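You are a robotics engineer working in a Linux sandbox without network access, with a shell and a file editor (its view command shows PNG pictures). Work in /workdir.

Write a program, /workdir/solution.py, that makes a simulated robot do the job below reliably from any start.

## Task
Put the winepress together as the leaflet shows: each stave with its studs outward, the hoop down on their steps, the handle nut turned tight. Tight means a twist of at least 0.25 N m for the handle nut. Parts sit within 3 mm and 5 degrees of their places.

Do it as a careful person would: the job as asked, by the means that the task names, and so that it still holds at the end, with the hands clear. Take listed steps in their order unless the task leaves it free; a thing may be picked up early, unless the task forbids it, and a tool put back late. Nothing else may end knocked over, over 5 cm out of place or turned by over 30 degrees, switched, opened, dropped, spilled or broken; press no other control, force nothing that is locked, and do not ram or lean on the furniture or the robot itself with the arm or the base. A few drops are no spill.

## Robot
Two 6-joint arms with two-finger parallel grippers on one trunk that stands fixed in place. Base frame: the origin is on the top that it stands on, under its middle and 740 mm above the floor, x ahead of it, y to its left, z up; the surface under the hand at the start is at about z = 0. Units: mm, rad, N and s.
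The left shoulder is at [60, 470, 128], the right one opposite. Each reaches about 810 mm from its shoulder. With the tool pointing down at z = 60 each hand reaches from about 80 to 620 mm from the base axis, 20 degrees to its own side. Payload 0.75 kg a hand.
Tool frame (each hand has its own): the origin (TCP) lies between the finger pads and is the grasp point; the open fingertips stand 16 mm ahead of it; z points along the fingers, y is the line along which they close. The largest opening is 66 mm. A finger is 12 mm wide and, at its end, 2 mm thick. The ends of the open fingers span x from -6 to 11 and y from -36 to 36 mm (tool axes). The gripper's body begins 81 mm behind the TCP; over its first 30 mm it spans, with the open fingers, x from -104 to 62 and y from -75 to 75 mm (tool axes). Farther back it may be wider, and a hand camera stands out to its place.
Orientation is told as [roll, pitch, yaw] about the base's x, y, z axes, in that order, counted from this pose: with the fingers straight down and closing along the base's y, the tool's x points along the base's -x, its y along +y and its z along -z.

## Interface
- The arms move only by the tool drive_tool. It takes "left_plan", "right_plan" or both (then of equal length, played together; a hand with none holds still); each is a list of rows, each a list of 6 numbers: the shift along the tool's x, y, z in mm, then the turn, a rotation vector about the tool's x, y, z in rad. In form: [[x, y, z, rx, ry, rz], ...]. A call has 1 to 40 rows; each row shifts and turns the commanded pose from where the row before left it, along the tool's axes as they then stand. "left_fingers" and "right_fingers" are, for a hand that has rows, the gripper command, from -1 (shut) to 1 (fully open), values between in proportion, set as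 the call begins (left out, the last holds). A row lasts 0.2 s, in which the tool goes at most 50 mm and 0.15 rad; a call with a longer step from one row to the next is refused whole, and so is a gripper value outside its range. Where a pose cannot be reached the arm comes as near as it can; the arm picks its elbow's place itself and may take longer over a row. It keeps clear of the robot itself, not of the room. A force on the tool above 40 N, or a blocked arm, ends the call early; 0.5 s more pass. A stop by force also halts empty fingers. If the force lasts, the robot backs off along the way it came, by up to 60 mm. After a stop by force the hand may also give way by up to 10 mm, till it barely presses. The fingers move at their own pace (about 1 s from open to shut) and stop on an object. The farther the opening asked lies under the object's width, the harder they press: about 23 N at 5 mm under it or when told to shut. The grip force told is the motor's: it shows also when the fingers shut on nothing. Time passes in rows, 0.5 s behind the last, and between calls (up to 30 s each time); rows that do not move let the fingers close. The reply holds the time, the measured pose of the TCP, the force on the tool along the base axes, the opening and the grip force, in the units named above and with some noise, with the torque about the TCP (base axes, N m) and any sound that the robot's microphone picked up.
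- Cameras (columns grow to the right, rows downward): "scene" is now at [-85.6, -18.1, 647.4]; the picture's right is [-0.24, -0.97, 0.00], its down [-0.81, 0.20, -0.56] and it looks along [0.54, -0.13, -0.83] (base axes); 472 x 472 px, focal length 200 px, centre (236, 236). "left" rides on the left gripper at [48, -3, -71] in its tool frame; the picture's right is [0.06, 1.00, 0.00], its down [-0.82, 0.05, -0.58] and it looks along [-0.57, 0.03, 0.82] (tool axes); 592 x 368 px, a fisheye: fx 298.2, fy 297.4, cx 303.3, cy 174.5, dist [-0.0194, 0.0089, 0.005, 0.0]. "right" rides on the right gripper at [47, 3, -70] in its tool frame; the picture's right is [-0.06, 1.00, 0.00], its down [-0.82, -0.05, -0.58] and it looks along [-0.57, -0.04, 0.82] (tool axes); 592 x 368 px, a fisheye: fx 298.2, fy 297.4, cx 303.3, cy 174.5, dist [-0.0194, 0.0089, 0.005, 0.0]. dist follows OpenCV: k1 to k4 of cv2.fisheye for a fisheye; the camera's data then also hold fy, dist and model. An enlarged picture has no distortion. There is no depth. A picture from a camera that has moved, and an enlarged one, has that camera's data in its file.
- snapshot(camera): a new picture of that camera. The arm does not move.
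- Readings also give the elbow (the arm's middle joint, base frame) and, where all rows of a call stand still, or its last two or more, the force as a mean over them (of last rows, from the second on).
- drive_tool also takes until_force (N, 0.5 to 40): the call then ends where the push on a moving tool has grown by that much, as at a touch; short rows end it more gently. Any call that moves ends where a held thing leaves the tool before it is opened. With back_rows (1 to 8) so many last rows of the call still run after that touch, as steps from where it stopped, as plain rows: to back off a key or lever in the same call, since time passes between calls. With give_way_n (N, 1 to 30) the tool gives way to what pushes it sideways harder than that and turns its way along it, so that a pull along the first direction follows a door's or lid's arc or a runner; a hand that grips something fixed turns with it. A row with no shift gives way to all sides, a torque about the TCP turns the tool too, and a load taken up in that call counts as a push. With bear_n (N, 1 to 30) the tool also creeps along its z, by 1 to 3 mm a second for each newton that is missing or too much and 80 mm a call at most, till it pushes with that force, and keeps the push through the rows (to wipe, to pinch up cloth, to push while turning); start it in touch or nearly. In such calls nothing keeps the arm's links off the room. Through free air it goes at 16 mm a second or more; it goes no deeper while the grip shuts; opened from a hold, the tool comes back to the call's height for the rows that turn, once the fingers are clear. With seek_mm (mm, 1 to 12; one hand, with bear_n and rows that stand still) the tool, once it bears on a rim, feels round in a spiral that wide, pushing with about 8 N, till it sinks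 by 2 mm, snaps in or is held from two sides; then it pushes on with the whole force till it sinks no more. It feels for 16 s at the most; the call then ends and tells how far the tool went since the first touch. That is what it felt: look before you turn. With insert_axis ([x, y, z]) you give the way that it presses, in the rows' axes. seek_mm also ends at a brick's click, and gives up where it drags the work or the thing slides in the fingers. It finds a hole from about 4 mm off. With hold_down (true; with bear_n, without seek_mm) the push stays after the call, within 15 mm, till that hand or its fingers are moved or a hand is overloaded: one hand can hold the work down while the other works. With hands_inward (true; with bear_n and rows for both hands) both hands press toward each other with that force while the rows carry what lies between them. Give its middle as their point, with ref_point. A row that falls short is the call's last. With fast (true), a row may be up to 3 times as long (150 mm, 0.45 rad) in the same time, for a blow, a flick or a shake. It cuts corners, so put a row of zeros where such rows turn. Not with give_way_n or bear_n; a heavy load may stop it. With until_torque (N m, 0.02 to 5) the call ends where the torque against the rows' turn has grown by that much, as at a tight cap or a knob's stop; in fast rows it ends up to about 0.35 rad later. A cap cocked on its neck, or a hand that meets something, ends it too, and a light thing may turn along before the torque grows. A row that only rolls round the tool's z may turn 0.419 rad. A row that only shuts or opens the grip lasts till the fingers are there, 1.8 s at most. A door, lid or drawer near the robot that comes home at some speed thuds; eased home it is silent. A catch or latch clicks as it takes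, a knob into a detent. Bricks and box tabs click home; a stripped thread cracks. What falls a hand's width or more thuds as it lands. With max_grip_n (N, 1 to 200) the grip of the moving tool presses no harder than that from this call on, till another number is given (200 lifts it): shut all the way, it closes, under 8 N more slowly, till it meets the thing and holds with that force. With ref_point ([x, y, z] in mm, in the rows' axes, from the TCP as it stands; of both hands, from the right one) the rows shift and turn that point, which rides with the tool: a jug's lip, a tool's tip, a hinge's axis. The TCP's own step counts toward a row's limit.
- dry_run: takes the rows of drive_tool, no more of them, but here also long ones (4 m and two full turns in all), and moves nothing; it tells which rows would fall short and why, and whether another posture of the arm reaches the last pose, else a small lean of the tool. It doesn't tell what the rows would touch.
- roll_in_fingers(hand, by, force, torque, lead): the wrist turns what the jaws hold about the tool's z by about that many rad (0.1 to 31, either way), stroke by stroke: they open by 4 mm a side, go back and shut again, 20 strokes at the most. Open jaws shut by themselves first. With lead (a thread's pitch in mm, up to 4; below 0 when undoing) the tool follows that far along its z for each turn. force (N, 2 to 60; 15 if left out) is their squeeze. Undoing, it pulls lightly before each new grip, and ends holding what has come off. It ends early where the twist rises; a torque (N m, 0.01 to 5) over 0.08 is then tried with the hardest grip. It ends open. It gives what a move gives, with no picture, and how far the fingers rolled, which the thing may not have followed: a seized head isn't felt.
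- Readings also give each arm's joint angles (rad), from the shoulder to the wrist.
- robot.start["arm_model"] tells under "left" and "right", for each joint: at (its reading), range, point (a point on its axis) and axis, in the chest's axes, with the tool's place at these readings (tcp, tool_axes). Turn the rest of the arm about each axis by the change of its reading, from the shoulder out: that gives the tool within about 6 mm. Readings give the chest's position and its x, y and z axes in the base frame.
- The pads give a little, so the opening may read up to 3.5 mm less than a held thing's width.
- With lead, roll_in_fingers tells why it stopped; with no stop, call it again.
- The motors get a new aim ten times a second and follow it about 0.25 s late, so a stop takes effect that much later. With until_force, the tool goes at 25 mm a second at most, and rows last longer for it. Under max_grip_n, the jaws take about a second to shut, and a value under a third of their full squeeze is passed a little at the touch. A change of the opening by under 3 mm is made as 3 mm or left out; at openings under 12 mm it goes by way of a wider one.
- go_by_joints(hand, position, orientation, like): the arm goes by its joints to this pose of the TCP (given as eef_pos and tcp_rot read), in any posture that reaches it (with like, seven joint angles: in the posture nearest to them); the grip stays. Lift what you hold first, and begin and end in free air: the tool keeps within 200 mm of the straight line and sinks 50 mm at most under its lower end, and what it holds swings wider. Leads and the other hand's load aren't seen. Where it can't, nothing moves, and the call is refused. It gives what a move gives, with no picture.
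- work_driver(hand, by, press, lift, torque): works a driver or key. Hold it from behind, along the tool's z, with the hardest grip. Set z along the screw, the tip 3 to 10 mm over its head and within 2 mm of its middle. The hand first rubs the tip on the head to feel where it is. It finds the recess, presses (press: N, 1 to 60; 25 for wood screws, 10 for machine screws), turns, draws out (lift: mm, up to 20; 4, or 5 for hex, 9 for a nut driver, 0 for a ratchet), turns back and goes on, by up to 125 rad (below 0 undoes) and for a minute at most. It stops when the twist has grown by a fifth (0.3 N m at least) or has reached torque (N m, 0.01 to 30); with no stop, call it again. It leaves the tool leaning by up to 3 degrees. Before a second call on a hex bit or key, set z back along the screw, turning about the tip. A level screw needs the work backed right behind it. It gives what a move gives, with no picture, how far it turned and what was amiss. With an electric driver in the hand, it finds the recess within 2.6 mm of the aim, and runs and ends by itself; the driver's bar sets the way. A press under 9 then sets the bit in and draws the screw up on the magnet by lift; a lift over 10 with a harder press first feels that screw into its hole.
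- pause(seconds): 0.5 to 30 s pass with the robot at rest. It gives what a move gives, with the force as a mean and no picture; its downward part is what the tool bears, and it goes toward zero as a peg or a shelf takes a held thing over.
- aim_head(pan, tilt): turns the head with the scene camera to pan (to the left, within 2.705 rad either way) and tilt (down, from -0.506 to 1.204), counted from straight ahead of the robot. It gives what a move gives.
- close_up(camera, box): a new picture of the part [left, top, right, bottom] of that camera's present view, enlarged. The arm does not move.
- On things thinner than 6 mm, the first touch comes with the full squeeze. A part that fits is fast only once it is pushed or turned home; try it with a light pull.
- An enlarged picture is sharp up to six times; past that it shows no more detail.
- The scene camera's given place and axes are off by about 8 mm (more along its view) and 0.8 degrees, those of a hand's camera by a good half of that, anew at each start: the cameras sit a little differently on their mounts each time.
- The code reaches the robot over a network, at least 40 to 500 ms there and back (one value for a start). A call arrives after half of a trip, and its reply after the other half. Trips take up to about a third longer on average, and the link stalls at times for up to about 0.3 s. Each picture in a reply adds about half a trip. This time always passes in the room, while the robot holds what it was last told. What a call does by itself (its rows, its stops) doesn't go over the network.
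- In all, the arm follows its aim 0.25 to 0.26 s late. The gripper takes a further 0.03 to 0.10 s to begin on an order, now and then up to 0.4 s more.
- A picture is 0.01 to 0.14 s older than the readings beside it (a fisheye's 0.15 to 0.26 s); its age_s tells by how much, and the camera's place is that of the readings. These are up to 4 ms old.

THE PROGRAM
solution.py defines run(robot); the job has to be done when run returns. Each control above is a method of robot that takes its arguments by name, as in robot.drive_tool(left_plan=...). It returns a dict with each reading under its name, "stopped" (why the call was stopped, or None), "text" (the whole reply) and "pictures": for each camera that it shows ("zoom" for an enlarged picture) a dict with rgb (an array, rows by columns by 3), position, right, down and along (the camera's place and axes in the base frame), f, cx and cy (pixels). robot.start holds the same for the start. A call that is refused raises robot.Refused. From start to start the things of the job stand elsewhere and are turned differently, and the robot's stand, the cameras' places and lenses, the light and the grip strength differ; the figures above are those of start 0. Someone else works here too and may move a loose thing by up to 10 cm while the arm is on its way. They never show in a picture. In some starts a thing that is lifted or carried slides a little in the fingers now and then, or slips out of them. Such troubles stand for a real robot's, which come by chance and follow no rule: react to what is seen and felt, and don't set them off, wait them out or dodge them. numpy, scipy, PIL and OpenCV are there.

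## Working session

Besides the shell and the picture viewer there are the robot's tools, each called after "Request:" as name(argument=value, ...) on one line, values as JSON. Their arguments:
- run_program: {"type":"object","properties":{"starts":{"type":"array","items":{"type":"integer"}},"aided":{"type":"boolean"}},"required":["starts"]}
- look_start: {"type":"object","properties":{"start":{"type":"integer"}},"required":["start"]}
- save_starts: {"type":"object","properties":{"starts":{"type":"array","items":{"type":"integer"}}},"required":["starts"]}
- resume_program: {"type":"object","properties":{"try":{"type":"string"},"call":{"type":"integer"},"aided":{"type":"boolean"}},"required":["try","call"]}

Start 0 reads:
clock: 0.0
left_eef_pos: [330.7, 123.3, 263.7]
left_tcp_rot: [0.012, 0.01, -0.004]
left_contact_force: [0.4, -0.4, 1.0]
left_wrist_torque: [-0.03, 0.04, -0.03]
left_opening: 66.0
left_grasp_force: 0.0
left_joint angles: [0.908, 0.321, 0.0, 1.016, 0.0, 1.822, 0.902]
left_elbow: [153.2, 350.9, 394.1]
right_eef_pos: [308.9, -170.1, 263.7]
right_tcp_rot: [-0.011, 0.01, 0.005]
right_contact_force: [0.0, 0.1, -0.4]
right_wrist_torque: [-0.01, 0.02, 0.0]
right_opening: 66.0
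right_grasp_force: 0.1
right_joint angles: [0.878, 0.124, 0.0, 1.295, 0.002, 1.738, 0.873]
right_elbow: [121.2, -396.1, 417.9]
chest position: [0.0, -0.0, 128.0]
chest axes: [[1.0, 0.0, 0.0], [0.0, 1.0, 0.0], [0.0, 0.0, 1.0]]
head pan, tilt: [-0.239, 0.981]
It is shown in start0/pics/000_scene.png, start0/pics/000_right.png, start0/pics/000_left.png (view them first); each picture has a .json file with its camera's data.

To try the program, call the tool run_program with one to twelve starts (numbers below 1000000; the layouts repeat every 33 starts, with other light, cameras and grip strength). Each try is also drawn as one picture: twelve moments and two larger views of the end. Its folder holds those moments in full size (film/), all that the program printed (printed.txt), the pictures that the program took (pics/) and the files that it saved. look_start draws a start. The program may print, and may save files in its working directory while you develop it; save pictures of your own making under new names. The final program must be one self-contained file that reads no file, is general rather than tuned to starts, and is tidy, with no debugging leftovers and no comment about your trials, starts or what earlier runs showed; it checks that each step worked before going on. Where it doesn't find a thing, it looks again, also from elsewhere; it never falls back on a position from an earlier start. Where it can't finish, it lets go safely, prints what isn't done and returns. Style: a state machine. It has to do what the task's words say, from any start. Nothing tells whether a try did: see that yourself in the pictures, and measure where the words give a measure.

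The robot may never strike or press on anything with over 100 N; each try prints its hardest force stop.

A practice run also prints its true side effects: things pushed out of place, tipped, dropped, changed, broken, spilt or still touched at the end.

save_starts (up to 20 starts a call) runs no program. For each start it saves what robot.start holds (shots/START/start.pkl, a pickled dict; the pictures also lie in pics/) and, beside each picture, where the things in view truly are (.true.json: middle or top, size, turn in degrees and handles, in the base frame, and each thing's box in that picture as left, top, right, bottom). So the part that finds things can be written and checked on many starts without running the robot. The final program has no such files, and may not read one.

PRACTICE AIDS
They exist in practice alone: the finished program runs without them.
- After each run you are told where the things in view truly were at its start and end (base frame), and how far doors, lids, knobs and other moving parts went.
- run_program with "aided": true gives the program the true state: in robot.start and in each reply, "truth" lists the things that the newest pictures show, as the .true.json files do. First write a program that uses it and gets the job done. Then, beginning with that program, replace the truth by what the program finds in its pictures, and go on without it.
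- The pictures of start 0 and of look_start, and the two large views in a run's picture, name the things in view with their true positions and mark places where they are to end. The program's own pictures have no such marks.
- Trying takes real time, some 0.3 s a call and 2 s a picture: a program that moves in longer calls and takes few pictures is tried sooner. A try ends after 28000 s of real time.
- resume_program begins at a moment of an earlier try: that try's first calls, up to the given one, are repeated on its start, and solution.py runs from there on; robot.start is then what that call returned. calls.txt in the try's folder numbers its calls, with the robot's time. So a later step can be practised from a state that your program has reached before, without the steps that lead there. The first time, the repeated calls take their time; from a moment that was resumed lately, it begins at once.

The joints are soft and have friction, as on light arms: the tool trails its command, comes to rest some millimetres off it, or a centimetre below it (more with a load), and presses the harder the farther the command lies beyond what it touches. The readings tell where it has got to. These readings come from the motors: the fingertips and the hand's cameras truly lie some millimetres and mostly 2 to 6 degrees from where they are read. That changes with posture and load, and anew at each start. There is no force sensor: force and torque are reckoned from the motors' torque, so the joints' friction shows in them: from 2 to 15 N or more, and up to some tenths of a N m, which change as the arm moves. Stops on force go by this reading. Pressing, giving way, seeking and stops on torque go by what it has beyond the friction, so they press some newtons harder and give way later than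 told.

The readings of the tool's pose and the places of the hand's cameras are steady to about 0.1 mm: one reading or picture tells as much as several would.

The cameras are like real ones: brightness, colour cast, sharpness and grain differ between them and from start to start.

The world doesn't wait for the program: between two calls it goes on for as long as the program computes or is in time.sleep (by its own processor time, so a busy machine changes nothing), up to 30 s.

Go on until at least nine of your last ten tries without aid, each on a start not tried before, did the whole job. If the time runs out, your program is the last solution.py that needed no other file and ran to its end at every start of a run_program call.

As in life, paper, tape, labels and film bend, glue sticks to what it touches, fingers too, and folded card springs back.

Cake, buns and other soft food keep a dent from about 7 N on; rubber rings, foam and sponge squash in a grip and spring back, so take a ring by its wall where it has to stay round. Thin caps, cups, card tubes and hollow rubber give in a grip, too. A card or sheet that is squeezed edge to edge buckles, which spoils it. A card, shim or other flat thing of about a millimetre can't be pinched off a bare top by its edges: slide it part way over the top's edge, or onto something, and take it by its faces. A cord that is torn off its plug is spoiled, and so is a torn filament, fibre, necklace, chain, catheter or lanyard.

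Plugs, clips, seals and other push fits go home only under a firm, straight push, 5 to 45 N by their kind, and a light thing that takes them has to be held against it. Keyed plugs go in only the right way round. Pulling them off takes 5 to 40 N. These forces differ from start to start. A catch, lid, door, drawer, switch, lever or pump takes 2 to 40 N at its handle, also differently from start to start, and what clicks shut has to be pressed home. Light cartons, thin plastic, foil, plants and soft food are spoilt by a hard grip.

```bash
cd /workdir; ls -laR . | head -50; cat start0/pics/*.json; nproc; free -g; python3 -V; pip list 2>/dev/null
```

```text
.:
total 16
drwxr-xr-x  4 agent agent 4096 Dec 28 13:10 .
drwxr-xr-x 22 root  root  4096 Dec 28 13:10 ..
drwxr-xr-x  2 agent agent 4096 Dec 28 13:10 pics
drwxr-xr-x  3 agent agent 4096 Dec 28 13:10 start0

./pics:
total 8
drwxr-xr-x 2 agent agent 4096 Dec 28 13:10 .
drwxr-xr-x 4 agent agent 4096 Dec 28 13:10 ..

./start0:
total 12
drwxr-xr-x 3 agent agent 4096 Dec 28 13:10 .
drwxr-xr-x 4 agent agent 4096 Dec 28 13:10 ..
drwxr-xr-x 2 agent agent 4096 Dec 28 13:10 pics

./start0/pics:
total 980
drwxr-xr-x 2 agent agent   4096 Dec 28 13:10 .
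drwxr-xr-x 3 agent agent   4096 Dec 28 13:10 ..
-rw-r--r-- 1 agent agent    267 Jan  1  1970 000_left.json
-rw-r--r-- 1 agent agent 330012 Jan  1  1970 000_left.png
-rw-r--r-- 1 agent agent    270 Jan  1  1970 000_right.json
-rw-r--r-- 1 agent agent 331593 Jan  1  1970 000_right.png
-rw-r--r-- 1 agent agent    196 Jan  1  1970 000_scene.json
-rw-r--r-- 1 agent agent 319131 Jan  1  1970 000_scene.png
{"position": [283.8, 119.4, 335.2], "right": [-0.0556, 0.9984, 0.0126], "down": [0.8225, 0.0387, 0.5675], "along": [0.5661, 0.0419, -0.8232], "f": 298.2, "cx": 303.3, "cy": 174.5, "fy": 297.4, "dist": [-0.0194, 0.0089, 0.005, 0.0], "model": "fisheye", "age_s": 0.172}{"position": [263.6, -166.6, 334.2], "right": [0.0546, 0.9984, -0.0127], "down": [0.8227, -0.0378, 0.5673], "along": [0.5659, -0.0415, -0.8234], "f": 298.2, "cx": 303.3, "cy": 174.5, "fy": 297.4, "dist": [-0.0194, 0.0089, 0.005, 0.0], "model": "fisheye", "age_s": 0.207}{"position": [-85.6, -18.1, 647.4], "right": [-0.2369, -0.9715, 0.0], "down": [-0.8076, 0.1969, -0.5559], "along": [0.5401, -0.1317, -0.8313], "f": 200.5, "cx": 236.0, "cy": 236.0, "age_s": 0.033}2
               total        used        free      shared  buff/cache   available
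Mem:               3           0           3           0           0           3
Swap:              0           0           0
Python 3.13.15
```

View /workdir/start0/pics/000_scene.png

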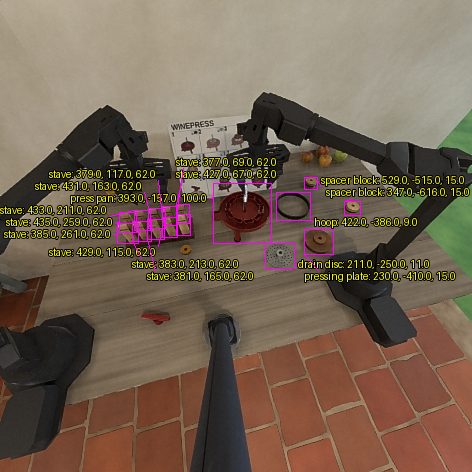

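View /workdir/start0/pics/000_right.png

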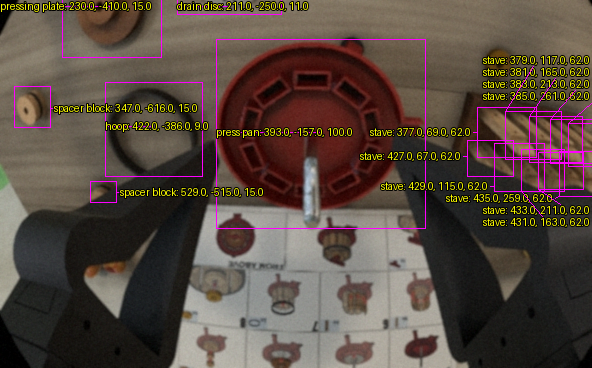

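View /workdir/start0/pics/000_left.png

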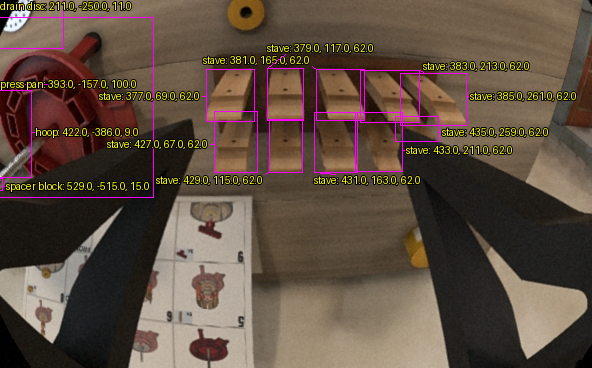

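Request:
save_starts(starts=[0,1,2,3,4,5,6,7,8,9,10,11,12,13,14,15,16,17,18,19])

```text
shots/0: start.pkl, pics/000_scene.true.json, pics/000_right.true.json, pics/000_left.true.json
shots/1: start.pkl, pics/000_scene.true.json, pics/000_right.true.json, pics/000_left.true.json
shots/2: start.pkl, pics/000_scene.true.json, pics/000_right.true.json, pics/000_left.true.json
shots/3: start.pkl, pics/000_scene.true.json, pics/000_right.true.json, pics/000_left.true.json
shots/4: start.pkl, pics/000_scene.true.json, pics/000_right.true.json, pics/000_left.true.json
shots/5: start.pkl, pics/000_scene.true.json, pics/000_right.true.json, pics/000_left.true.json
shots/6: start.pkl, pics/000_scene.true.json, pics/000_right.true.json, pics/000_left.true.json
shots/7: start.pkl, pics/000_scene.true.json, pics/000_right.true.json, pics/000_left.true.json
shots/8: start.pkl, pics/000_scene.true.json, pics/000_right.true.json, pics/000_left.true.json
shots/9: start.pkl, pics/000_scene.true.json, pics/000_right.true.json, pics/000_left.true.json
shots/10: start.pkl, pics/000_scene.true.json, pics/000_right.true.json, pics/000_left.true.json
shots/11: start.pkl, pics/000_scene.true.json, pics/000_right.true.json, pics/000_left.true.json
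shots/12: start.pkl, pics/000_scene.true.json, pics/000_right.true.json, pics/000_left.true.json
shots/13: start.pkl, pics/000_scene.true.json, pics/000_right.true.json, pics/000_left.true.json
shots/14: start.pkl, pics/000_scene.true.json, pics/000_right.true.json, pics/000_left.true.json
shots/15: start.pkl, pics/000_scene.true.json, pics/000_right.true.json, pics/000_left.true.json
shots/16: start.pkl, pics/000_scene.true.json, pics/000_right.true.json, pics/000_left.true.json
shots/17: start.pkl, pics/000_scene.true.json, pics/000_right.true.json, pics/000_left.true.json
shots/18: start.pkl, pics/000_scene.true.json, pics/000_right.true.json, pics/000_left.true.json
shots/19: start.pkl, pics/000_scene.true.json, pics/000_right.true.json, pics/000_left.true.json
```

Request:
look_start(start=1)

```text
clock: 0.0
left_eef_pos: [337.7, 245.7, 263.5]
left_tcp_rot: [0.007, 0.01, -0.004]
left_contact_force: [0.0, -0.2, 1.0]
left_wrist_torque: [0.03, -0.04, 0.0]
left_opening: 65.9
left_grasp_force: 0.0
left_joint angles: [0.679, 0.007, 0.0, 1.443, 0.002, 1.703, 0.675]
left_elbow: [107.9, 430.9, 427.9]
right_eef_pos: [283.1, -55.6, 262.1]
right_tcp_rot: [-0.014, 0.009, 0.005]
right_contact_force: [0.8, 1.0, 1.0]
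right_wrist_torque: [0.01, 0.0, 0.0]
right_opening: 65.9
right_grasp_force: 0.1
right_joint angles: [1.077, 0.469, 0.0, 0.785, 0.002, 1.902, 1.072]
right_elbow: [149.0, -304.3, 368.9]
chest position: [-0.1, -0.1, 128.0]
chest axes: [[1.0, 0.0, 0.0], [0.0, 1.0, 0.0], [0.0, 0.0, 1.0]]
head pan, tilt: [-0.028, 0.956]
pictures: runs/002_start1/pics/000_scene.png, runs/002_start1/pics/000_right.png, runs/002_start1/pics/000_left.png
```

```bash
cd /workdir; ls -R shots/0 runs; cat shots/0/pics/000_scene.true.json; echo; python3 -c "
import pickle
d=pickle.load(open('shots/0/start.pkl','rb'))
for k,v in d.items():
    if k=='pictures':
        for c,p in v.items(): print(c,{a:(b.shape if a=='rgb' else b) for a,b in p.items()})
    else: print(k,repr(v))
"; python3 -c "
import numpy, scipy, cv2, PIL; print(numpy.__version__, scipy.__version__, cv2.__version__, PIL.__version__)
import importlib
for m in ['torch','sklearn','matplotlib','numba','mujoco','skimage','jax']:
    try: importlib.import_module(m); print(m,'ok')
    except Exception as e: print(m,'no')
"; which gcc g++ cc clang
```

```text
runs:
002_start1

runs/002_start1:
pics

runs/002_start1/pics:
000_left.json
000_left.png
000_right.json
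000_right.png
000_scene.json
000_scene.png

shots/0:
pics
start.pkl

shots/0/pics:
000_left.json
000_left.png
000_left.true.json
000_right.json
000_right.png
000_right.true.json
000_scene.json
000_scene.png
000_scene.true.json
{"time_s": 0.0, "things": [{"name": "press pan", "centre": [393.0, -157.0, 100.0], "size": [195.0, 226.0, 200.0], "yaw": 179.0, "tilt": 0, "foot_top_z": [0.0, 200.0], "box": [213, 183, 271, 243]}, {"name": "stave", "centre": [435.0, 259.0, 62.0], "size": [28.0, 12.0, 112.0], "yaw": -92.0, "tilt": 0, "foot_top_z": [6.0, 118.0], "box": [119, 212, 136, 232]}, {"name": "stave", "centre": [433.0, 211.0, 62.0], "size": [28.0, 12.0, 112.0], "yaw": -92.0, "tilt": 0, "foot_top_z": [6.0, 118.0], "box": [134, 210, 150, 230]}, {"name": "stave", "centre": [431.0, 163.0, 62.0], "size": [28.0, 12.0, 112.0], "yaw": -92.0, "tilt": 0, "foot_top_z": [6.0, 118.0], "box": [148, 208, 165, 228]}, {"name": "stave", "centre": [429.0, 115.0, 62.0], "size": [28.0, 12.0, 112.0], "yaw": -92.0, "tilt": 0, "foot_top_z": [6.0, 118.0], "box": [162, 206, 177, 225]}, {"name": "stave", "centre": [427.0, 67.0, 62.0], "size": [28.0, 12.0, 112.0], "yaw": -92.0, "tilt": 0, "foot_top_z": [6.0, 118.0], "box": [176, 204, 189, 223]}, {"name": "stave", "centre": [385.0, 261.0, 62.0], "size": [28.0, 12.0, 112.0], "yaw": -92.0, "tilt": 0, "foot_top_z": [6.0, 118.0], "box": [117, 223, 138, 243]}, {"name": "stave", "centre": [383.0, 213.0, 62.0], "size": [28.0, 12.0, 112.0], "yaw": -92.0, "tilt": 0, "foot_top_z": [6.0, 118.0], "box": [132, 221, 151, 241]}, {"name": "stave", "centre": [381.0, 165.0, 62.0], "size": [28.0, 12.0, 112.0], "yaw": -92.0, "tilt": 0, "foot_top_z": [6.0, 118.0], "box": [147, 219, 164, 239]}, {"name": "stave", "centre": [379.0, 117.0, 62.0], "size": [28.0, 12.0, 112.0], "yaw":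 -92.0, "tilt": 0, "foot_top_z": [6.0, 118.0], "box": [162, 217, 177, 237]}, {"name": "stave", "centre": [377.0, 69.0, 62.0], "size": [28.0, 12.0, 112.0], "yaw": -92.0, "tilt": 0, "foot_top_z": [6.0, 118.0], "box": [176, 214, 190, 235]}, {"name": "hoop", "centre": [422.0, -386.0, 9.0], "size": [142.0, 142.0, 18.0], "yaw": -94.0, "tilt": 0, "foot_top_z": [0.0, 18.0], "box": [276, 192, 310, 220]}, {"name": "drain disc", "centre": [211.0, -250.0, 11.0], "size": [102.0, 102.0, 22.0], "yaw": 93.0, "tilt": 0, "foot_top_z": [0.0, 22.0], "box": [265, 243, 294, 268]}, {"name": "pressing plate", "centre": [230.0, -410.0, 15.0], "size": [102.0, 102.0, 30.0], "yaw": 86.0, "tilt": 0, "foot_top_z": [0.0, 30.0], "box": [304, 229, 333, 254]}, {"name": "spacer block", "centre": [529.0, -515.0, 15.0], "size": [50.0, 50.0, 30.0], "yaw": -152.0, "tilt": 0, "foot_top_z": [0.0, 30.0], "box": [304, 177, 317, 189]}, {"name": "spacer block", "centre": [347.0, -616.0, 15.0], "size": [50.0, 50.0, 30.0], "yaw": -24.0, "tilt": 0, "foot_top_z": [0.0, 30.0], "box": [344, 201, 360, 215]}]}
stopped None
text 'clock: 0.0\nleft_eef_pos: [330.7, 123.3, 263.7]\nleft_tcp_rot: [0.012, 0.01, -0.004]\nleft_contact_force: [0.4, -0.4, 1.0]\nleft_wrist_torque: [-0.03, 0.04, -0.03]\nleft_opening: 66.0\nleft_grasp_force: 0.0\nleft_joint angles: [0.908, 0.321, 0.0, 1.016, 0.0, 1.822, 0.902]\nleft_elbow: [153.2, 350.9, 394.1]\nright_eef_pos: [308.9, -170.1, 263.7]\nright_tcp_rot: [-0.011, 0.01, 0.005]\nright_contact_force: [0.0, 0.1, -0.4]\nright_wrist_torque: [-0.01, 0.02, 0.0]\nright_opening: 66.0\nright_grasp_force: 0.1\nright_joint angles: [0.878, 0.124, 0.0, 1.295, 0.002, 1.738, 0.873]\nright_elbow: [121.2, -396.1, 417.9]\nchest position: [0.0, -0.0, 128.0]\nchest axes: [[1.0, 0.0, 0.0], [0.0, 1.0, 0.0], [0.0, 0.0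, 1.0]]\nhead pan, tilt: [-0.239, 0.981]'
clock 0.0
left_eef_pos [330.7, 123.3, 263.7]
left_tcp_rot [0.012, 0.01, -0.004]
left_contact_force [0.4, -0.4, 1.0]
left_wrist_torque [-0.03, 0.04, -0.03]
left_opening 66.0
left_grasp_force 0.0
left_joint angles [0.908, 0.321, 0.0, 1.016, 0.0, 1.822, 0.902]
left_elbow [153.2, 350.9, 394.1]
right_eef_pos [308.9, -170.1, 263.7]
right_tcp_rot [-0.011, 0.01, 0.005]
right_contact_force [0.0, 0.1, -0.4]
right_wrist_torque [-0.01, 0.02, 0.0]
right_opening 66.0
right_grasp_force 0.1
right_joint angles [0.878, 0.124, 0.0, 1.295, 0.002, 1.738, 0.873]
right_elbow [121.2, -396.1, 417.9]
chest position [0.0, -0.0, 128.0]
chest axes [[1.0, 0.0, 0.0], [0.0, 1.0, 0.0], [0.0, 0.0, 1.0]]
head pan, tilt [-0.239, 0.981]
scene {'position': array([-85.6, -18.1, 647.4]), 'right': array([-0.2369, -0.9715,  0.    ]), 'down': array([-0.8076,  0.1969, -0.5559]), 'along': array([ 0.5401, -0.1317, -0.8313]), 'f': 200.5, 'cx': 236.0, 'cy': 236.0, 'age_s': 0.033, 'rgb': (472, 472, 3)}
right {'position': array([ 263.6, -166.6,  334.2]), 'right': array([ 0.0546,  0.9984, -0.0127]), 'down': array([ 0.8227, -0.0378,  0.5673]), 'along': array([ 0.5659, -0.0415, -0.8234]), 'f': 298.2, 'cx': 303.3, 'cy': 174.5, 'fy': 297.4, 'dist': array([-0.0194,  0.0089,  0.005 ,  0.    ]), 'model': 'fisheye', 'age_s': 0.207, 'rgb': (368, 592, 3)}
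left {'position': array([283.8, 119.4, 335.2]), 'right': array([-0.0556,  0.9984,  0.0126]), 'down': array([0.8225, 0.0387, 0.5675]), 'along': array([ 0.5661,  0.0419, -0.8232]), 'f': 298.2, 'cx': 303.3, 'cy': 174.5, 'fy': 297.4, 'dist': array([-0.0194,  0.0089,  0.005 ,  0.    ]), 'model': 'fisheye', 'age_s': 0.172, 'rgb': (368, 592, 3)}
arm_model {'left': {'at': [0.90827, 0.32149, 0.0, 1.01526, 0.00017, 1.82143, 0.90303], 'range': [[-3.05433, 3.05433], [-1.81514, 1.22173], [0.0, 0.0], [0.03491, 3.10669], [-3.05433, 3.05433], [-1.8326, 2.19911], [-3.05433, 3.05433]], 'point': [[60.0, 470.0, -48.0], [60.0, 470.0, 0.0], [60.0, 470.0, 0.0], [153.1, 350.7, 265.8], [272.8, 197.3, 312.2], [332.6, 120.6, 335.4], [331.5, 122.0, 230.6]], 'axis': [[0.0, 0.0, -1.0], [0.7884, 0.6152, 0.0], [0.0, 0.0, 0.0], [0.7884, 0.6152, 0.0], [-0.5984, 0.7669, -0.2318], [0.7884, 0.6151, -0.0001], [0.0104, -0.0131, 0.9999]], 'slides': [False, False, False, False, False, False, False], 'tcp': [330.6, 123.2, 135.7], 'tool_axes': [[-0.9999, 0.0044, 0.0096], [0.0045, 0.9999, 0.0131], [-0.0096, 0.0131, -0.9999]]}, 'right': {'at': [0.87773, 0.12392, 0.0, 1.29591, 0.00122, 1.73765, 0.87232], 'range': [[-3.05433, 3.05433], [-1.81514, 1.22173], [0.0, 0.0], [0.03491, 3.10669], [-3.05433, 3.05433], [-1.8326, 2.19911], [-3.05433, 3.05433]], 'point': [[60.0, -470.0, -48.0], [60.0, -470.0, 0.0], [60.0, -470.0, 0.0], [121.5, -396.0, 290.4], [247.8, -243.9, 320.5], [311.0, -167.9, 335.5], [309.8, -169.0, 230.8]], 'axis': [[0.0, 0.0, 1.0], [-0.7693, 0.6389, 0.0], [0.0, 0.0, 0.0], [-0.7693, 0.6389, 0.0], [0.6317, 0.7605, 0.1504], [-0.7694, 0.6388, 0.0012], [-0.011, -0.0114, -0.9999]], 'slides': [False, False, False, False, False, False, False], 'tcp': [308.8, -170.1, 135.8], 'tool_axes': [[-0.9999, -0.0047, 0.0103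], [-0.0049, 0.9999, -0.0113], [-0.0102, -0.0114, -0.9999]]}}
2.3.5 1.16.1 4.12.0 12.3.0
torch no
sklearn no
matplotlib no
numba no
mujoco ok
skimage no
jax nowhich: no gcc in (/usr/local/sbin:/usr/local/bin:/usr/sbin:/usr/bin:/sbin:/bin)
which: no g++ in (/usr/local/sbin:/usr/local/bin:/usr/sbin:/usr/bin:/sbin:/bin)
which: no cc in (/usr/local/sbin:/usr/local/bin:/usr/sbin:/usr/bin:/sbin:/bin)
which: no clang in (/usr/local/sbin:/usr/local/bin:/usr/sbin:/usr/bin:/sbin:/bin)
```

View /workdir/runs/002_start1/pics/000_scene.png

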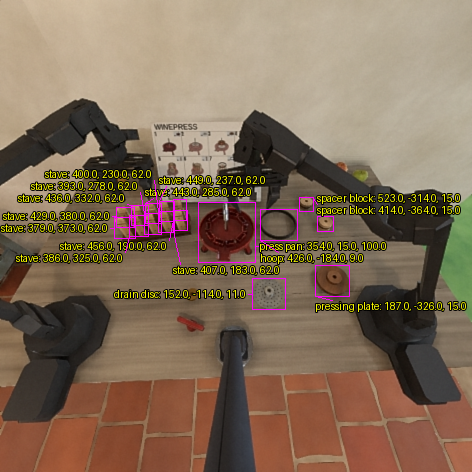

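Request:
save_starts(starts=[20,21,22,23,24,25,26,27,28,29,30,31,32])

```text
shots/20: start.pkl, pics/000_scene.true.json, pics/000_right.true.json, pics/000_left.true.json
shots/21: start.pkl, pics/000_scene.true.json, pics/000_right.true.json, pics/000_left.true.json
shots/22: start.pkl, pics/000_scene.true.json, pics/000_right.true.json, pics/000_left.true.json
shots/23: start.pkl, pics/000_scene.true.json, pics/000_right.true.json, pics/000_left.true.json
shots/24: start.pkl, pics/000_scene.true.json, pics/000_right.true.json, pics/000_left.true.json
shots/25: start.pkl, pics/000_scene.true.json, pics/000_right.true.json, pics/000_left.true.json
shots/26: start.pkl, pics/000_scene.true.json, pics/000_right.true.json, pics/000_left.true.json
shots/27: start.pkl, pics/000_scene.true.json, pics/000_right.true.json, pics/000_left.true.json
shots/28: start.pkl, pics/000_scene.true.json, pics/000_right.true.json, pics/000_left.true.json
shots/29: start.pkl, pics/000_scene.true.json, pics/000_right.true.json, pics/000_left.true.json
shots/30: start.pkl, pics/000_scene.true.json, pics/000_right.true.json, pics/000_left.true.json
shots/31: start.pkl, pics/000_scene.true.json, pics/000_right.true.json, pics/000_left.true.json
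shots/32: start.pkl, pics/000_scene.true.json, pics/000_right.true.json, pics/000_left.true.json
```

```bash
cd /workdir; mkdir -p dev; cat > dev/mont.py <<'E'
import sys
from PIL import Image, ImageDraw
def mont(files,out,cols=3,scale=1.0,label=True):
    ims=[Image.open(f).convert('RGB') for f in files]
    w=max(i.width for i in ims); h=max(i.height for i in ims)
    w=int(w*scale);h=int(h*scale)
    rows=(len(ims)+cols-1)//cols
    M=Image.new('RGB',(w*cols,h*rows))
    for k,i in enumerate(ims):
        i=i.resize((int(i.width*scale),int(i.height*scale)),Image.LANCZOS)
        if label: ImageDraw.Draw(i).text((3,3),'/'.join(files[k].split('/')[-3:]),fill=(255,255,0))
        M.paste(i,((k%cols)*w,(k//cols)*h))
    M.save(out)
if __name__=='__main__':
    mont(sys.argv[4:],sys.argv[1],int(sys.argv[2]),float(sys.argv[3]))
E
python3 - <<'E'
import pickle,sys
from PIL import Image
import os
os.makedirs('tmp',exist_ok=True)
for s in range(33):
    d=pickle.load(open(f'shots/{s}/start.pkl','rb'))
    for c,p in d['pictures'].items(): Image.fromarray(p['rgb']).save(f'tmp/s{s:02d}_{c}.png')
E
python3 dev/mont.py tmp/m.png 4 1 tmp/s0[0-9]_scene.png tmp/s1[01]_scene.png
python3 - <<'E'
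import json,pickle
for s in range(33):
    th={}
    seen=set()
    L=[]
    for c in ['scene','left','right']:
        for t in json.load(open(f'/workdir/shots/{s}/pics/000_{c}.true.json'))['things']:
            k=(t['name'],tuple(t['centre']))
            if k not in seen: seen.add(k); L.append(t)
    st=[t for t in L if t['name']=='stave']
    import numpy as np
    print(s,'staves',len(st),np.mean([t['centre'] for t in st],0).round(),sorted(set(t['yaw'] for t in st)), set(tuple(t['size']) for t in st), ' | '.join(f"{t['name']} {t['centre'][0]:.0f},{t['centre'][1]:.0f},{t['centre'][2]:.0f} y{t['yaw']:.0f}" for t in L if t['name']!='stave'))
E
```

```text
0 staves 10 [406. 164.  62.] [-92.0] {(28.0, 12.0, 112.0)} press pan 393,-157,100 y179 | hoop 422,-386,9 y-94 | drain disc 211,-250,11 y93 | pressing plate 230,-410,15 y86 | spacer block 529,-515,15 y-152 | spacer block 347,-616,15 y-24
1 staves 10 [418. 281.  62.] [-82.0] {(28.0, 12.0, 112.0)} press pan 354,15,100 y-96 | hoop 426,-184,9 y-88 | drain disc 152,-114,11 y168 | pressing plate 187,-326,15 y-28 | spacer block 414,-364,15 y13 | spacer block 523,-314,15 y-158
2 staves 10 [331. 278.  62.] [-83.0] {(28.0, 12.0, 112.0)} press pan 200,-37,100 y-92 | hoop 411,-299,9 y-93 | drain disc 240,-234,11 y-93 | pressing plate 241,-384,15 y100 | spacer block 292,-521,15 y115 | spacer block 654,-268,15 y89
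3 staves 10 [353. 351.  62.] [-88.0] {(28.0, 12.0, 112.0)} press pan 289,53,100 y97 | hoop 370,-174,9 y-93 | drain disc 215,-145,11 y-85 | pressing plate 207,-330,15 y151 | spacer block 549,-268,15 y2 | spacer block 3,-148,15 y-81
4 staves 10 [422. 283.  62.] [-95.0] {(28.0, 12.0, 112.0)} press pan 333,12,100 y-83 | hoop 458,-279,9 y-6 | drain disc 291,-207,11 y3 | pressing plate 287,-379,15 y175 | spacer block 125,-325,15 y-148 | spacer block 483,-419,15 y-73
5 staves 10 [332. 156.  62.] [-101.0] {(28.0, 12.0, 112.0)} press pan 311,-140,100 y98 | hoop 437,-367,9 y-115 | drain disc 188,-371,11 y90 | pressing plate 234,-577,15 y-162 | spacer block 403,-560,15 y-88 | spacer block 501,-520,15 y94
6 staves 10 [399. 183.  62.] [-90.0] {(28.0, 12.0, 112.0)} press pan 306,-97,100 y-89 | hoop 365,-311,9 y-96 | drain disc 102,-298,11 y-7 | pressing plate 439,-508,15 y18 | spacer block 303,-452,15 y68 | spacer block 552,-230,15 y30
7 staves 10 [281. 305.  62.] [-83.0] {(28.0, 12.0, 112.0)} press pan 324,37,100 y-91 | hoop 403,-223,9 y-95 | drain disc 184,-141,11 y-106 | pressing plate 203,-315,15 y-138 | spacer block 381,-377,15 y-173 | spacer block 613,-273,15 y121
8 staves 10 [337. 367.  62.] [-70.0] {(28.0, 12.0, 112.0)} press pan 367,51,100 y14 | hoop 387,-201,9 y-80 | drain disc 143,10,11 y-12 | pressing plate 150,-233,15 y10 | spacer block 223,-364,15 y64 | spacer block 530,-187,15 y165
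9 staves 10 [310. 310.  62.] [-101.0] {(28.0, 12.0, 112.0)} press pan 327,7,100 y171 | hoop 370,-215,9 y-90 | drain disc 178,-250,11 y21 | pressing plate 247,-461,15 y-107 | spacer block 128,-59,15 y-153 | spacer block 407,-446,15 y-50
10 staves 10 [389. 266.  62.] [-102.0] {(28.0, 12.0, 112.0)} press pan 205,-56,100 y-97 | hoop 432,-258,9 y-89 | drain disc 256,-263,11 y-72 | pressing plate 263,-400,15 y-82 | spacer block 566,-309,15 y41 | spacer block 477,-408,15 y164
11 staves 10 [395. 448.  62.] [-93.0] {(28.0, 12.0, 112.0)} press pan 333,150,100 y-96 | hoop 420,-65,9 y-90 | drain disc 265,-70,11 y-91 | pressing plate 134,-241,15 y-176 | spacer block 259,-175,15 y-154 | spacer block 403,-263,15 y-151
12 staves 10 [370. 325.  62.] [-90.0] {(28.0, 12.0, 112.0)} press pan 215,59,100 y105 | hoop 462,-181,9 y-77 | drain disc 213,-164,11 y4 | pressing plate 143,-323,15 y-54 | spacer block 326,-340,15 y-151 | spacer block 441,-380,15 y-78
13 staves 10 [358. 230.  62.] [-86.0] {(28.0, 12.0, 112.0)} press pan 339,-29,100 y-85 | hoop 418,-251,9 y-88 | drain disc 182,-247,11 y179 | pressing plate 378,-417,15 y31 | spacer block 572,-296,15 y-115 | spacer block 568,-437,15 y6
14 staves 10 [316. 251.  62.] [-95.0] {(28.0, 12.0, 112.0)} press pan 312,-10,100 y-101 | hoop 402,-254,9 y-62 | drain disc 234,-228,11 y-90 | pressing plate 93,-302,15 y164 | spacer block 260,-408,15 y18 | thrust washer 416,223,5 y92
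15 staves 10 [416. 217.  62.] [-93.0] {(28.0, 12.0, 112.0)} press pan 391,-33,100 y-89 | hoop 428,-270,9 y-94 | drain disc 142,-124,11 y54 | pressing plate 264,-460,15 y161 | spacer block 257,-175,15 y-176 | spacer block 157,-310,15 y89
16 staves 10 [253. 286.  62.] [-74.0] {(28.0, 12.0, 112.0)} press pan 215,7,100 y93 | hoop 364,-202,9 y-94 | drain disc 202,-182,11 y-87 | pressing plate 36,-299,15 y-117 | spacer block 294,-411,15 y-110 | spacer block 412,-13,15 y27
17 staves 10 [329. 176.  62.] [-78.0] {(28.0, 12.0, 112.0)} press pan 347,-138,100 y-90 | hoop 338,-374,9 y-95 | drain disc 97,-230,11 y147 | pressing plate 532,-579,15 y-93 | spacer block 298,-557,15 y-43 | spacer block 468,-378,15 y156
18 staves 10 [351. 352.  62.] [-107.0] {(28.0, 12.0, 112.0)} press pan 296,63,100 y-96 | hoop 409,-179,9 y-81 | drain disc 228,-129,11 y108 | pressing plate 97,-279,15 y-156 | spacer block 537,-291,15 y-171 | spacer block 390,-384,15 y83
19 staves 10 [370. 225.  62.] [-90.0] {(28.0, 12.0, 112.0)} press pan 260,-35,100 y-79 | hoop 413,-245,9 y-92 | drain disc 165,-276,11 y-166 | pressing plate 248,-503,15 y173 | spacer block 376,-495,15 y-17 | spacer block 454,-378,15 y48
20 staves 10 [306. 284.  62.] [-94.0] {(28.0, 12.0, 112.0)} press pan 238,30,100 y-91 | hoop 366,-198,9 y-78 | drain disc 186,-156,11 y-169 | pressing plate 140,-317,15 y149 | spacer block 541,-332,15 y17 | spacer block 373,-388,15 y-16
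21 staves 10 [418. 260.  62.] [-72.0] {(28.0, 12.0, 112.0)} press pan 284,-38,100 y94 | hoop 420,-265,9 y-90 | drain disc 265,-218,11 y4 | pressing plate 132,-309,15 y13 | spacer block 386,-413,15 y0 | spacer block 594,-281,15 y119
22 staves 10 [394. 227.  62.] [-95.0] {(28.0, 12.0, 112.0)} press pan 329,-36,100 y-81 | hoop 418,-440,9 y78 | drain disc 378,-260,11 y-110 | pressing plate 208,-366,15 y3 | spacer block 187,-218,15 y0 | spacer block 266,-515,15 y178
23 staves 10 [344. 286.  62.] [-90.0] {(28.0, 12.0, 112.0)} press pan 168,57,100 y176 | hoop 322,-167,9 y-88 | drain disc 160,-135,11 y-90 | pressing plate 16,-194,15 y48 | spacer block 266,-299,15 y-1 | spacer block 342,-352,15 y-139
24 staves 10 [427. 306.  62.] [-89.0] {(28.0, 12.0, 112.0)} press pan 324,14,100 y-92 | hoop 459,-236,9 y-70 | drain disc 118,-103,11 y156 | pressing plate 210,-274,15 y-93 | spacer block 243,-389,15 y-65 | spacer block 612,-314,15 y47
25 staves 10 [326. 469.  62.] [-68.0] {(28.0, 12.0, 112.0)} press pan 335,165,100 y-89 | hoop 414,-59,9 y-98 | drain disc 210,-73,11 y-115 | pressing plate 179,-257,15 y-40 | spacer block 461,-303,15 y-113 | spacer block 512,-216,15 y154
26 staves 10 [348. 367.  62.] [-97.0] {(28.0, 12.0, 112.0)} press pan 327,61,100 y-96 | hoop 451,-191,9 y-81 | drain disc 165,-133,11 y-113 | pressing plate 202,-313,15 y-55 | spacer block 351,-401,15 y81 | spacer block 472,-345,15 y121
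27 staves 10 [353. 372.  62.] [-113.0] {(28.0, 12.0, 112.0)} press pan 294,58,100 y180 | hoop 447,-198,9 y-87 | drain disc 235,-155,11 y-93 | pressing plate 86,-278,15 y91 | spacer block 300,-379,15 y46 | spacer block 465,-393,15 y54
28 staves 10 [284. 356.  62.] [-83.0] {(28.0, 12.0, 112.0)} press pan 377,54,100 y-92 | hoop 435,-146,9 y-86 | drain disc 193,-137,11 y-99 | pressing plate 183,-281,15 y-105 | spacer block 346,-288,15 y-175 | spacer block 384,-384,15 y71
29 staves 10 [387. 318.  62.] [-89.0] {(28.0, 12.0, 112.0)} press pan 369,-3,100 y-93 | hoop 435,-218,9 y176 | drain disc 122,-98,11 y29 | pressing plate 247,-372,15 y-9 | spacer block 376,-371,15 y-83 | spacer block 578,-358,15 y140
30 staves 10 [201. 258.  62.] [-80.0] {(28.0, 12.0, 112.0)} press pan 246,-57,100 y-87 | hoop 329,-261,9 y97 | drain disc 95,-256,11 y-76 | pressing plate 410,-433,15 y-179 | spacer block 277,-417,15 y170 | spacer block 630,-280,15 y132
31 staves 10 [370. 210.  62.] [-86.0] {(28.0, 12.0, 112.0)} press pan 334,-46,100 y-91 | hoop 437,-281,9 y-85 | drain disc 290,-242,11 y-88 | pressing plate 93,-309,15 y142 | spacer block 467,-469,15 y158 | spacer block 298,-479,15 y-11
32 staves 10 [382. 224.  62.] [-86.0] {(28.0, 12.0, 112.0)} press pan 304,-45,100 y-84 | hoop 421,-259,9 y-80 | drain disc 224,-235,11 y-2 | pressing plate 204,-381,15 y-151 | spacer block 366,-424,15 y103 | spacer block 561,-239,15 y89
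```

View /workdir/tmp/m.png

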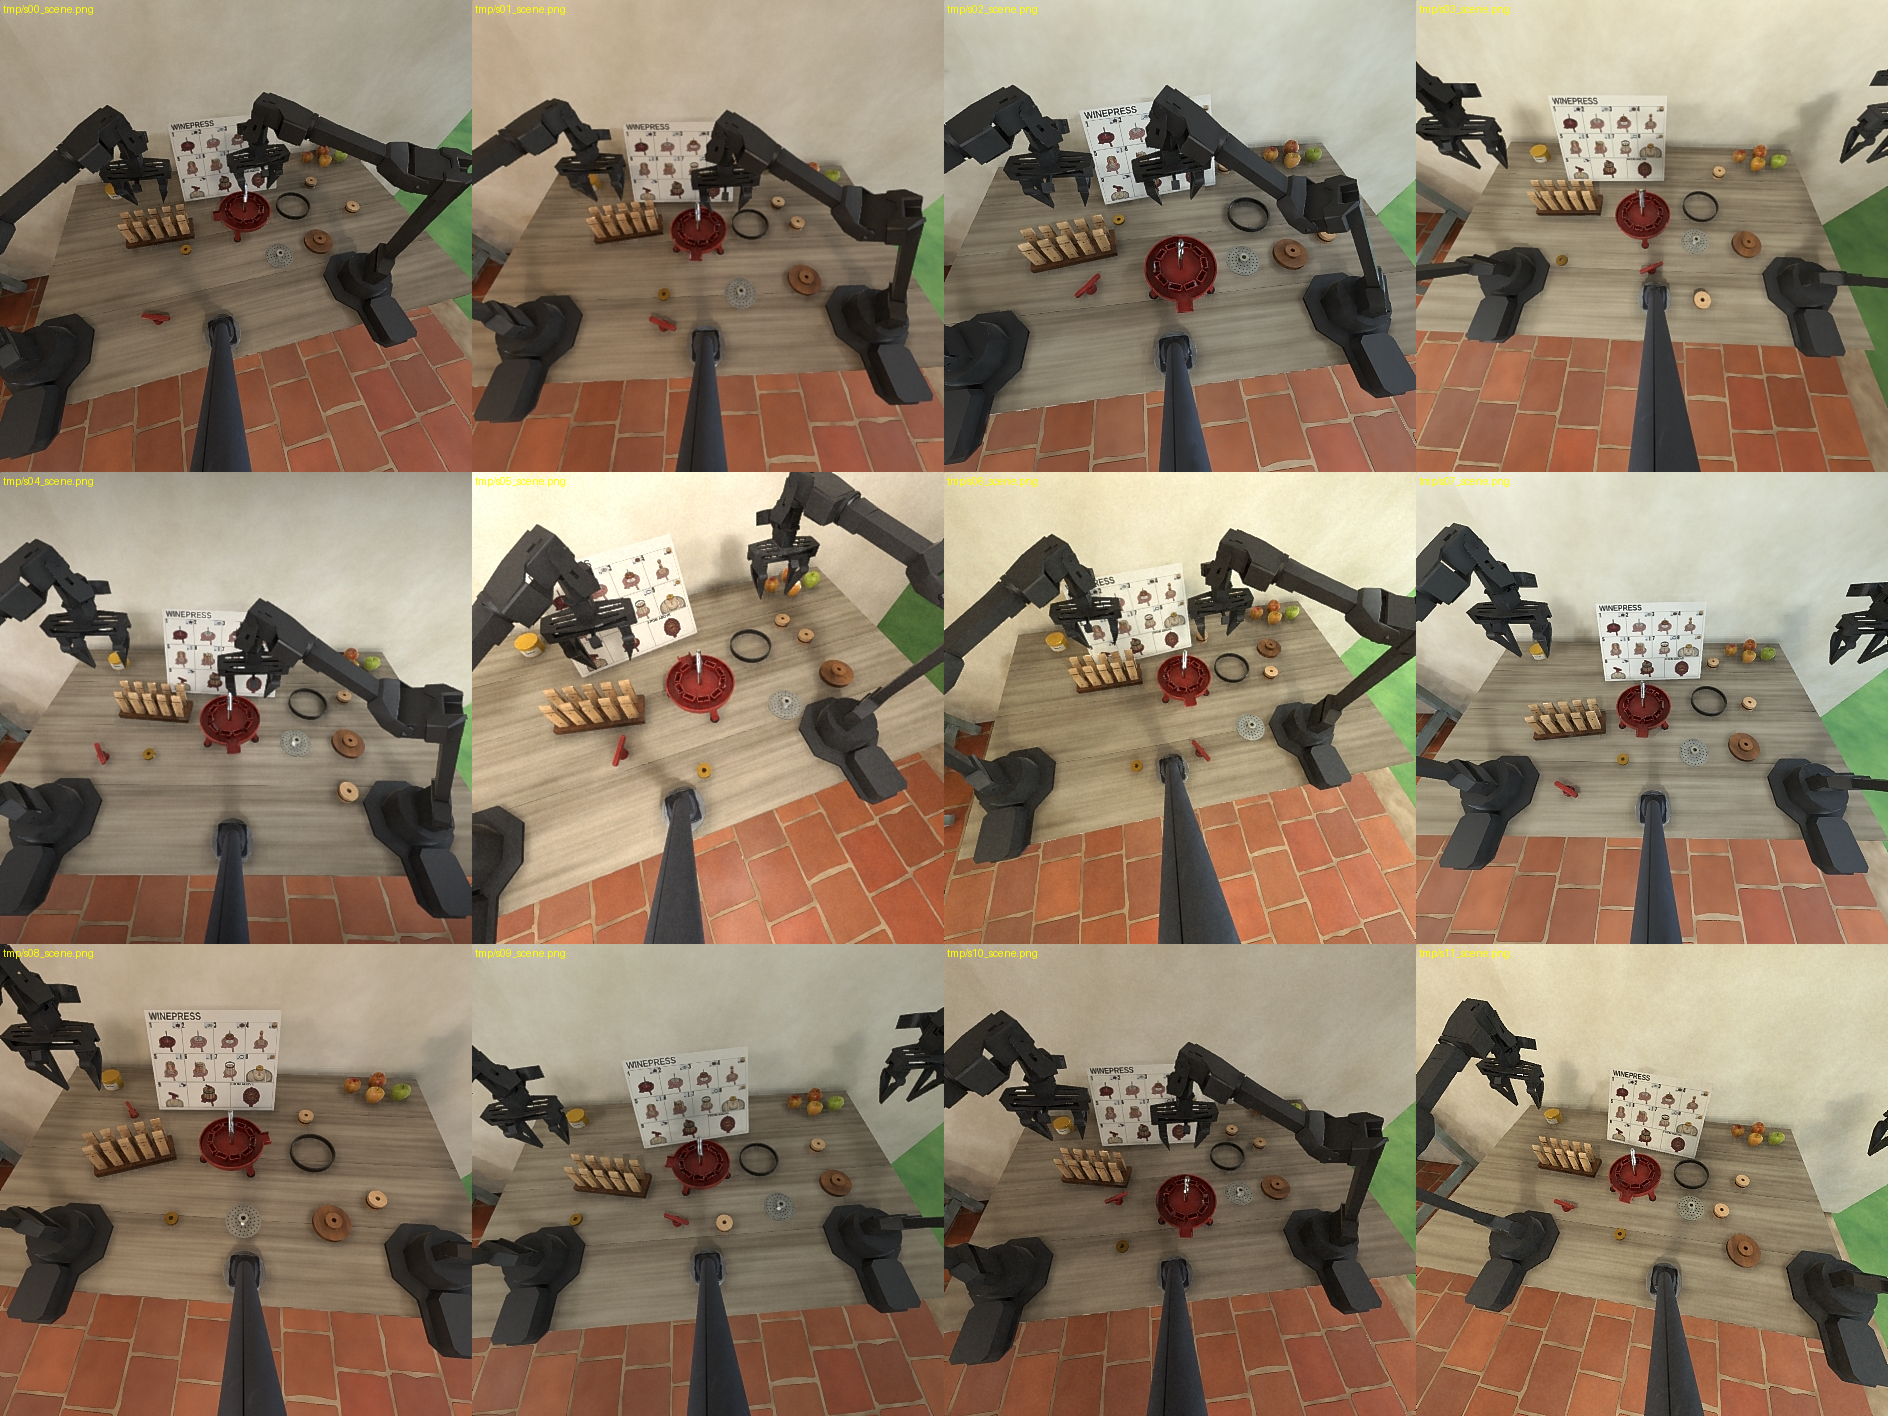

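```bash
cd /workdir; cat > solution.py <<'E'
import numpy as np
def run(robot):
    print([m for m in dir(robot) if not m.startswith('_')])
    print(robot.start.get('truth'))
    for box in [[140,60,290,170],[145,72,215,122],[212,72,282,122],[145,105,215,145],[212,105,282,145],[145,130,215,170],[212,130,282,170],
                [195,160,275,240],[80,165,180,240],[285,185,340,235],[218,255,268,300],[305,255,355,305],[360,240,392,270],[155,260,187,290],[115,150,147,182]]:
        r=robot.close_up(camera='scene',box=box)
        p=r['pictures']['zoom']
        print(box,p['rgb'].shape,{k:v for k,v in p.items() if k!='rgb'})
    print(r['text'])
    print(r.keys())
E
```

```text
(no output)
```

Request:
run_program(starts=[8], aided=true)

```text
start 8: the program ran to its end; ended at 1 s after 15 calls; force stops 0; side effects: none; picture: runs/004_start8/film.png
truly, at the start (base frame, mm): press pan middle [367.0, 51.0, 100.0], turned 14.0 degrees; stave middle [328.0, 466.0, 62.0], turned -70.0 degrees; stave middle [344.0, 421.0, 62.0], turned -70.0 degrees; stave middle [361.0, 376.0, 62.0], turned -70.0 degrees; stave middle [377.0, 331.0, 62.0], turned -70.0 degrees; stave middle [393.0, 285.0, 62.0], turned -70.0 degrees; stave middle [281.0, 449.0, 62.0], turned -70.0 degrees; stave middle [297.0, 404.0, 62.0], turned -70.0 degrees; stave middle [314.0, 359.0, 62.0], turned -70.0 degrees; stave middle [330.0, 314.0, 62.0], turned -70.0 degrees; stave middle [346.0, 268.0, 62.0], turned -70.0 degrees; hoop middle [387.0, -201.0, 9.0], turned -80.0 degrees; drain disc middle [143.0, 10.0, 11.0], turned -12.0 degrees; pressing plate middle [150.0, -233.0, 15.0], turned 10.0 degrees; spacer block middle [223.0, -364.0, 15.0], turned 64.0 degrees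; spacer block middle [530.0, -187.0, 15.0], turned 165.0 degrees
truly, at the end (base frame, mm): press pan middle [367.0, 51.0, 100.0], turned 14.0 degrees; stave middle [328.0, 466.0, 62.0], turned -70.0 degrees; stave middle [344.0, 421.0, 62.0], turned -70.0 degrees; stave middle [361.0, 376.0, 62.0], turned -70.0 degrees; stave middle [377.0, 331.0, 62.0], turned -70.0 degrees; stave middle [393.0, 285.0, 62.0], turned -70.0 degrees; stave middle [281.0, 449.0, 62.0], turned -70.0 degrees; stave middle [297.0, 404.0, 62.0], turned -70.0 degrees; stave middle [314.0, 359.0, 62.0], turned -70.0 degrees; stave middle [330.0, 314.0, 62.0], turned -70.0 degrees; stave middle [346.0, 268.0, 62.0], turned -70.0 degrees; hoop middle [387.0, -201.0, 9.0], turned -80.0 degrees; drain disc middle [143.0, 10.0, 11.0], turned -12.0 degrees; pressing plate middle [150.0, -233.0, 15.0], turned 10.0 degrees; spacer block middle [223.0, -364.0, 15.0], turned 64.0 degrees; spacer block middle [530.0, -187.0, 15.0], turned 165.0 degrees
   5.2, 643.2]), 'right': array([ 0.072 , -0.9974,  0.    ]), 'down': array([-0.8585, -0.062 , -0.509 ]), 'along': array([ 0.5077,  0.0366, -0.8608]), 'f': 1641.9, 'cx': 161.8, 'cy': 815.9, 'age_s': 0.103}
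[195, 160, 275, 240] (472, 472, 3) {'position': array([-87.5,   5.2, 643.2]), 'right': array([ 0.072 , -0.9974,  0.    ]), 'down': array([-0.8585, -0.062 , -0.509 ]), 'along': array([ 0.5077,  0.0366, -0.8608]), 'f': 1436.6, 'cx': 241.9, 'cy': 448.4, 'age_s': 0.083}
[80, 165, 180, 240] (472, 472, 3) {'position': array([-87.5,   5.2, 643.2]), 'right': array([ 0.072 , -0.9974,  0.    ]), 'down': array([-0.8585, -0.062 , -0.509 ]), 'along': array([ 0.5077,  0.0366, -0.8608]), 'f': 1149.3, 'cx': 736.3, 'cy': 394.1, 'age_s': 0.096}
[285, 185, 340, 235] (472, 472, 3) {'position': array([-87.5,   5.2, 643.2]), 'right': array([ 0.072 , -0.9974,  0.    ]), 'down': array([-0.8585, -0.062 , -0.509 ]), 'along': array([ 0.5077,  0.0366, -0.8608]), 'f': 2089.7, 'cx': -420.5, 'cy': 459.1, 'age_s': 0.075}
[218, 255, 268, 300] (472, 472, 3) {'position': array([-87.5,   5.2, 643.2]), 'right': array([ 0.072 , -0.9974,  0.    ]), 'down': array([-0.8585, -0.062 , -0.509 ]), 'along': array([ 0.5077,  0.0366, -0.8608]), 'f': 2298.6, 'cx': 169.9, 'cy': -155.8, 'age_s': 0.078}
[305, 255, 355, 305] (472, 472, 3) {'position': array([-87.5,   5.2, 643.2]), 'right': array([ 0.072 , -0.9974,  0.    ]), 'down': array([-0.8585, -0.062 , -0.509 ]), 'along': array([ 0.5077,  0.0366, -0.8608]), 'f': 2298.6, 'cx': -651.4, 'cy': -179.4, 'age_s': 0.091}
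[360, 240, 392, 270] (472, 472, 3) {'position': array([-87.5,   5.2, 643.2]), 'right': array([ 0.072 , -0.9974,  0.    ]), 'down': array([-0.8585, -0.062 , -0.509 ]), 'along': array([ 0.5077,  0.0366, -0.8608]), 'f': 3591.6, 'cx': -1829.0, 'cy': -44.2, 'age_s': 0.081}
[155, 260, 187, 290] (472, 472, 3) {'position': array([-87.5,   5.2, 643.2]), 'right': array([ 0.072 , -0.9974,  0.    ]), 'down': array([-0.8585, -0.062 , -0.509 ]), 'along': array([ 0.5077,  0.0366, -0.8608]), 'f': 3591.6, 'cx': 1194.8, 'cy': -339.2, 'age_s': 0.084}
[115, 150, 147, 182] (472, 472, 3) {'position': array([-87.5,   5.2, 643.2]), 'right': array([ 0.072 , -0.9974,  0.    ]), 'down': array([-0.8585, -0.062 , -0.509 ]), 'along': array([ 0.5077,  0.0366, -0.8608]), 'f': 3591.6, 'cx': 1784.8, 'cy': 1268.5, 'age_s': 0.097}
14.75 times; it has an f, cx and cy of its own
dict_keys(['stopped', 'text', '14.75 times; it has an f, cx and cy of its own', 'truth', 'pictures'])
```

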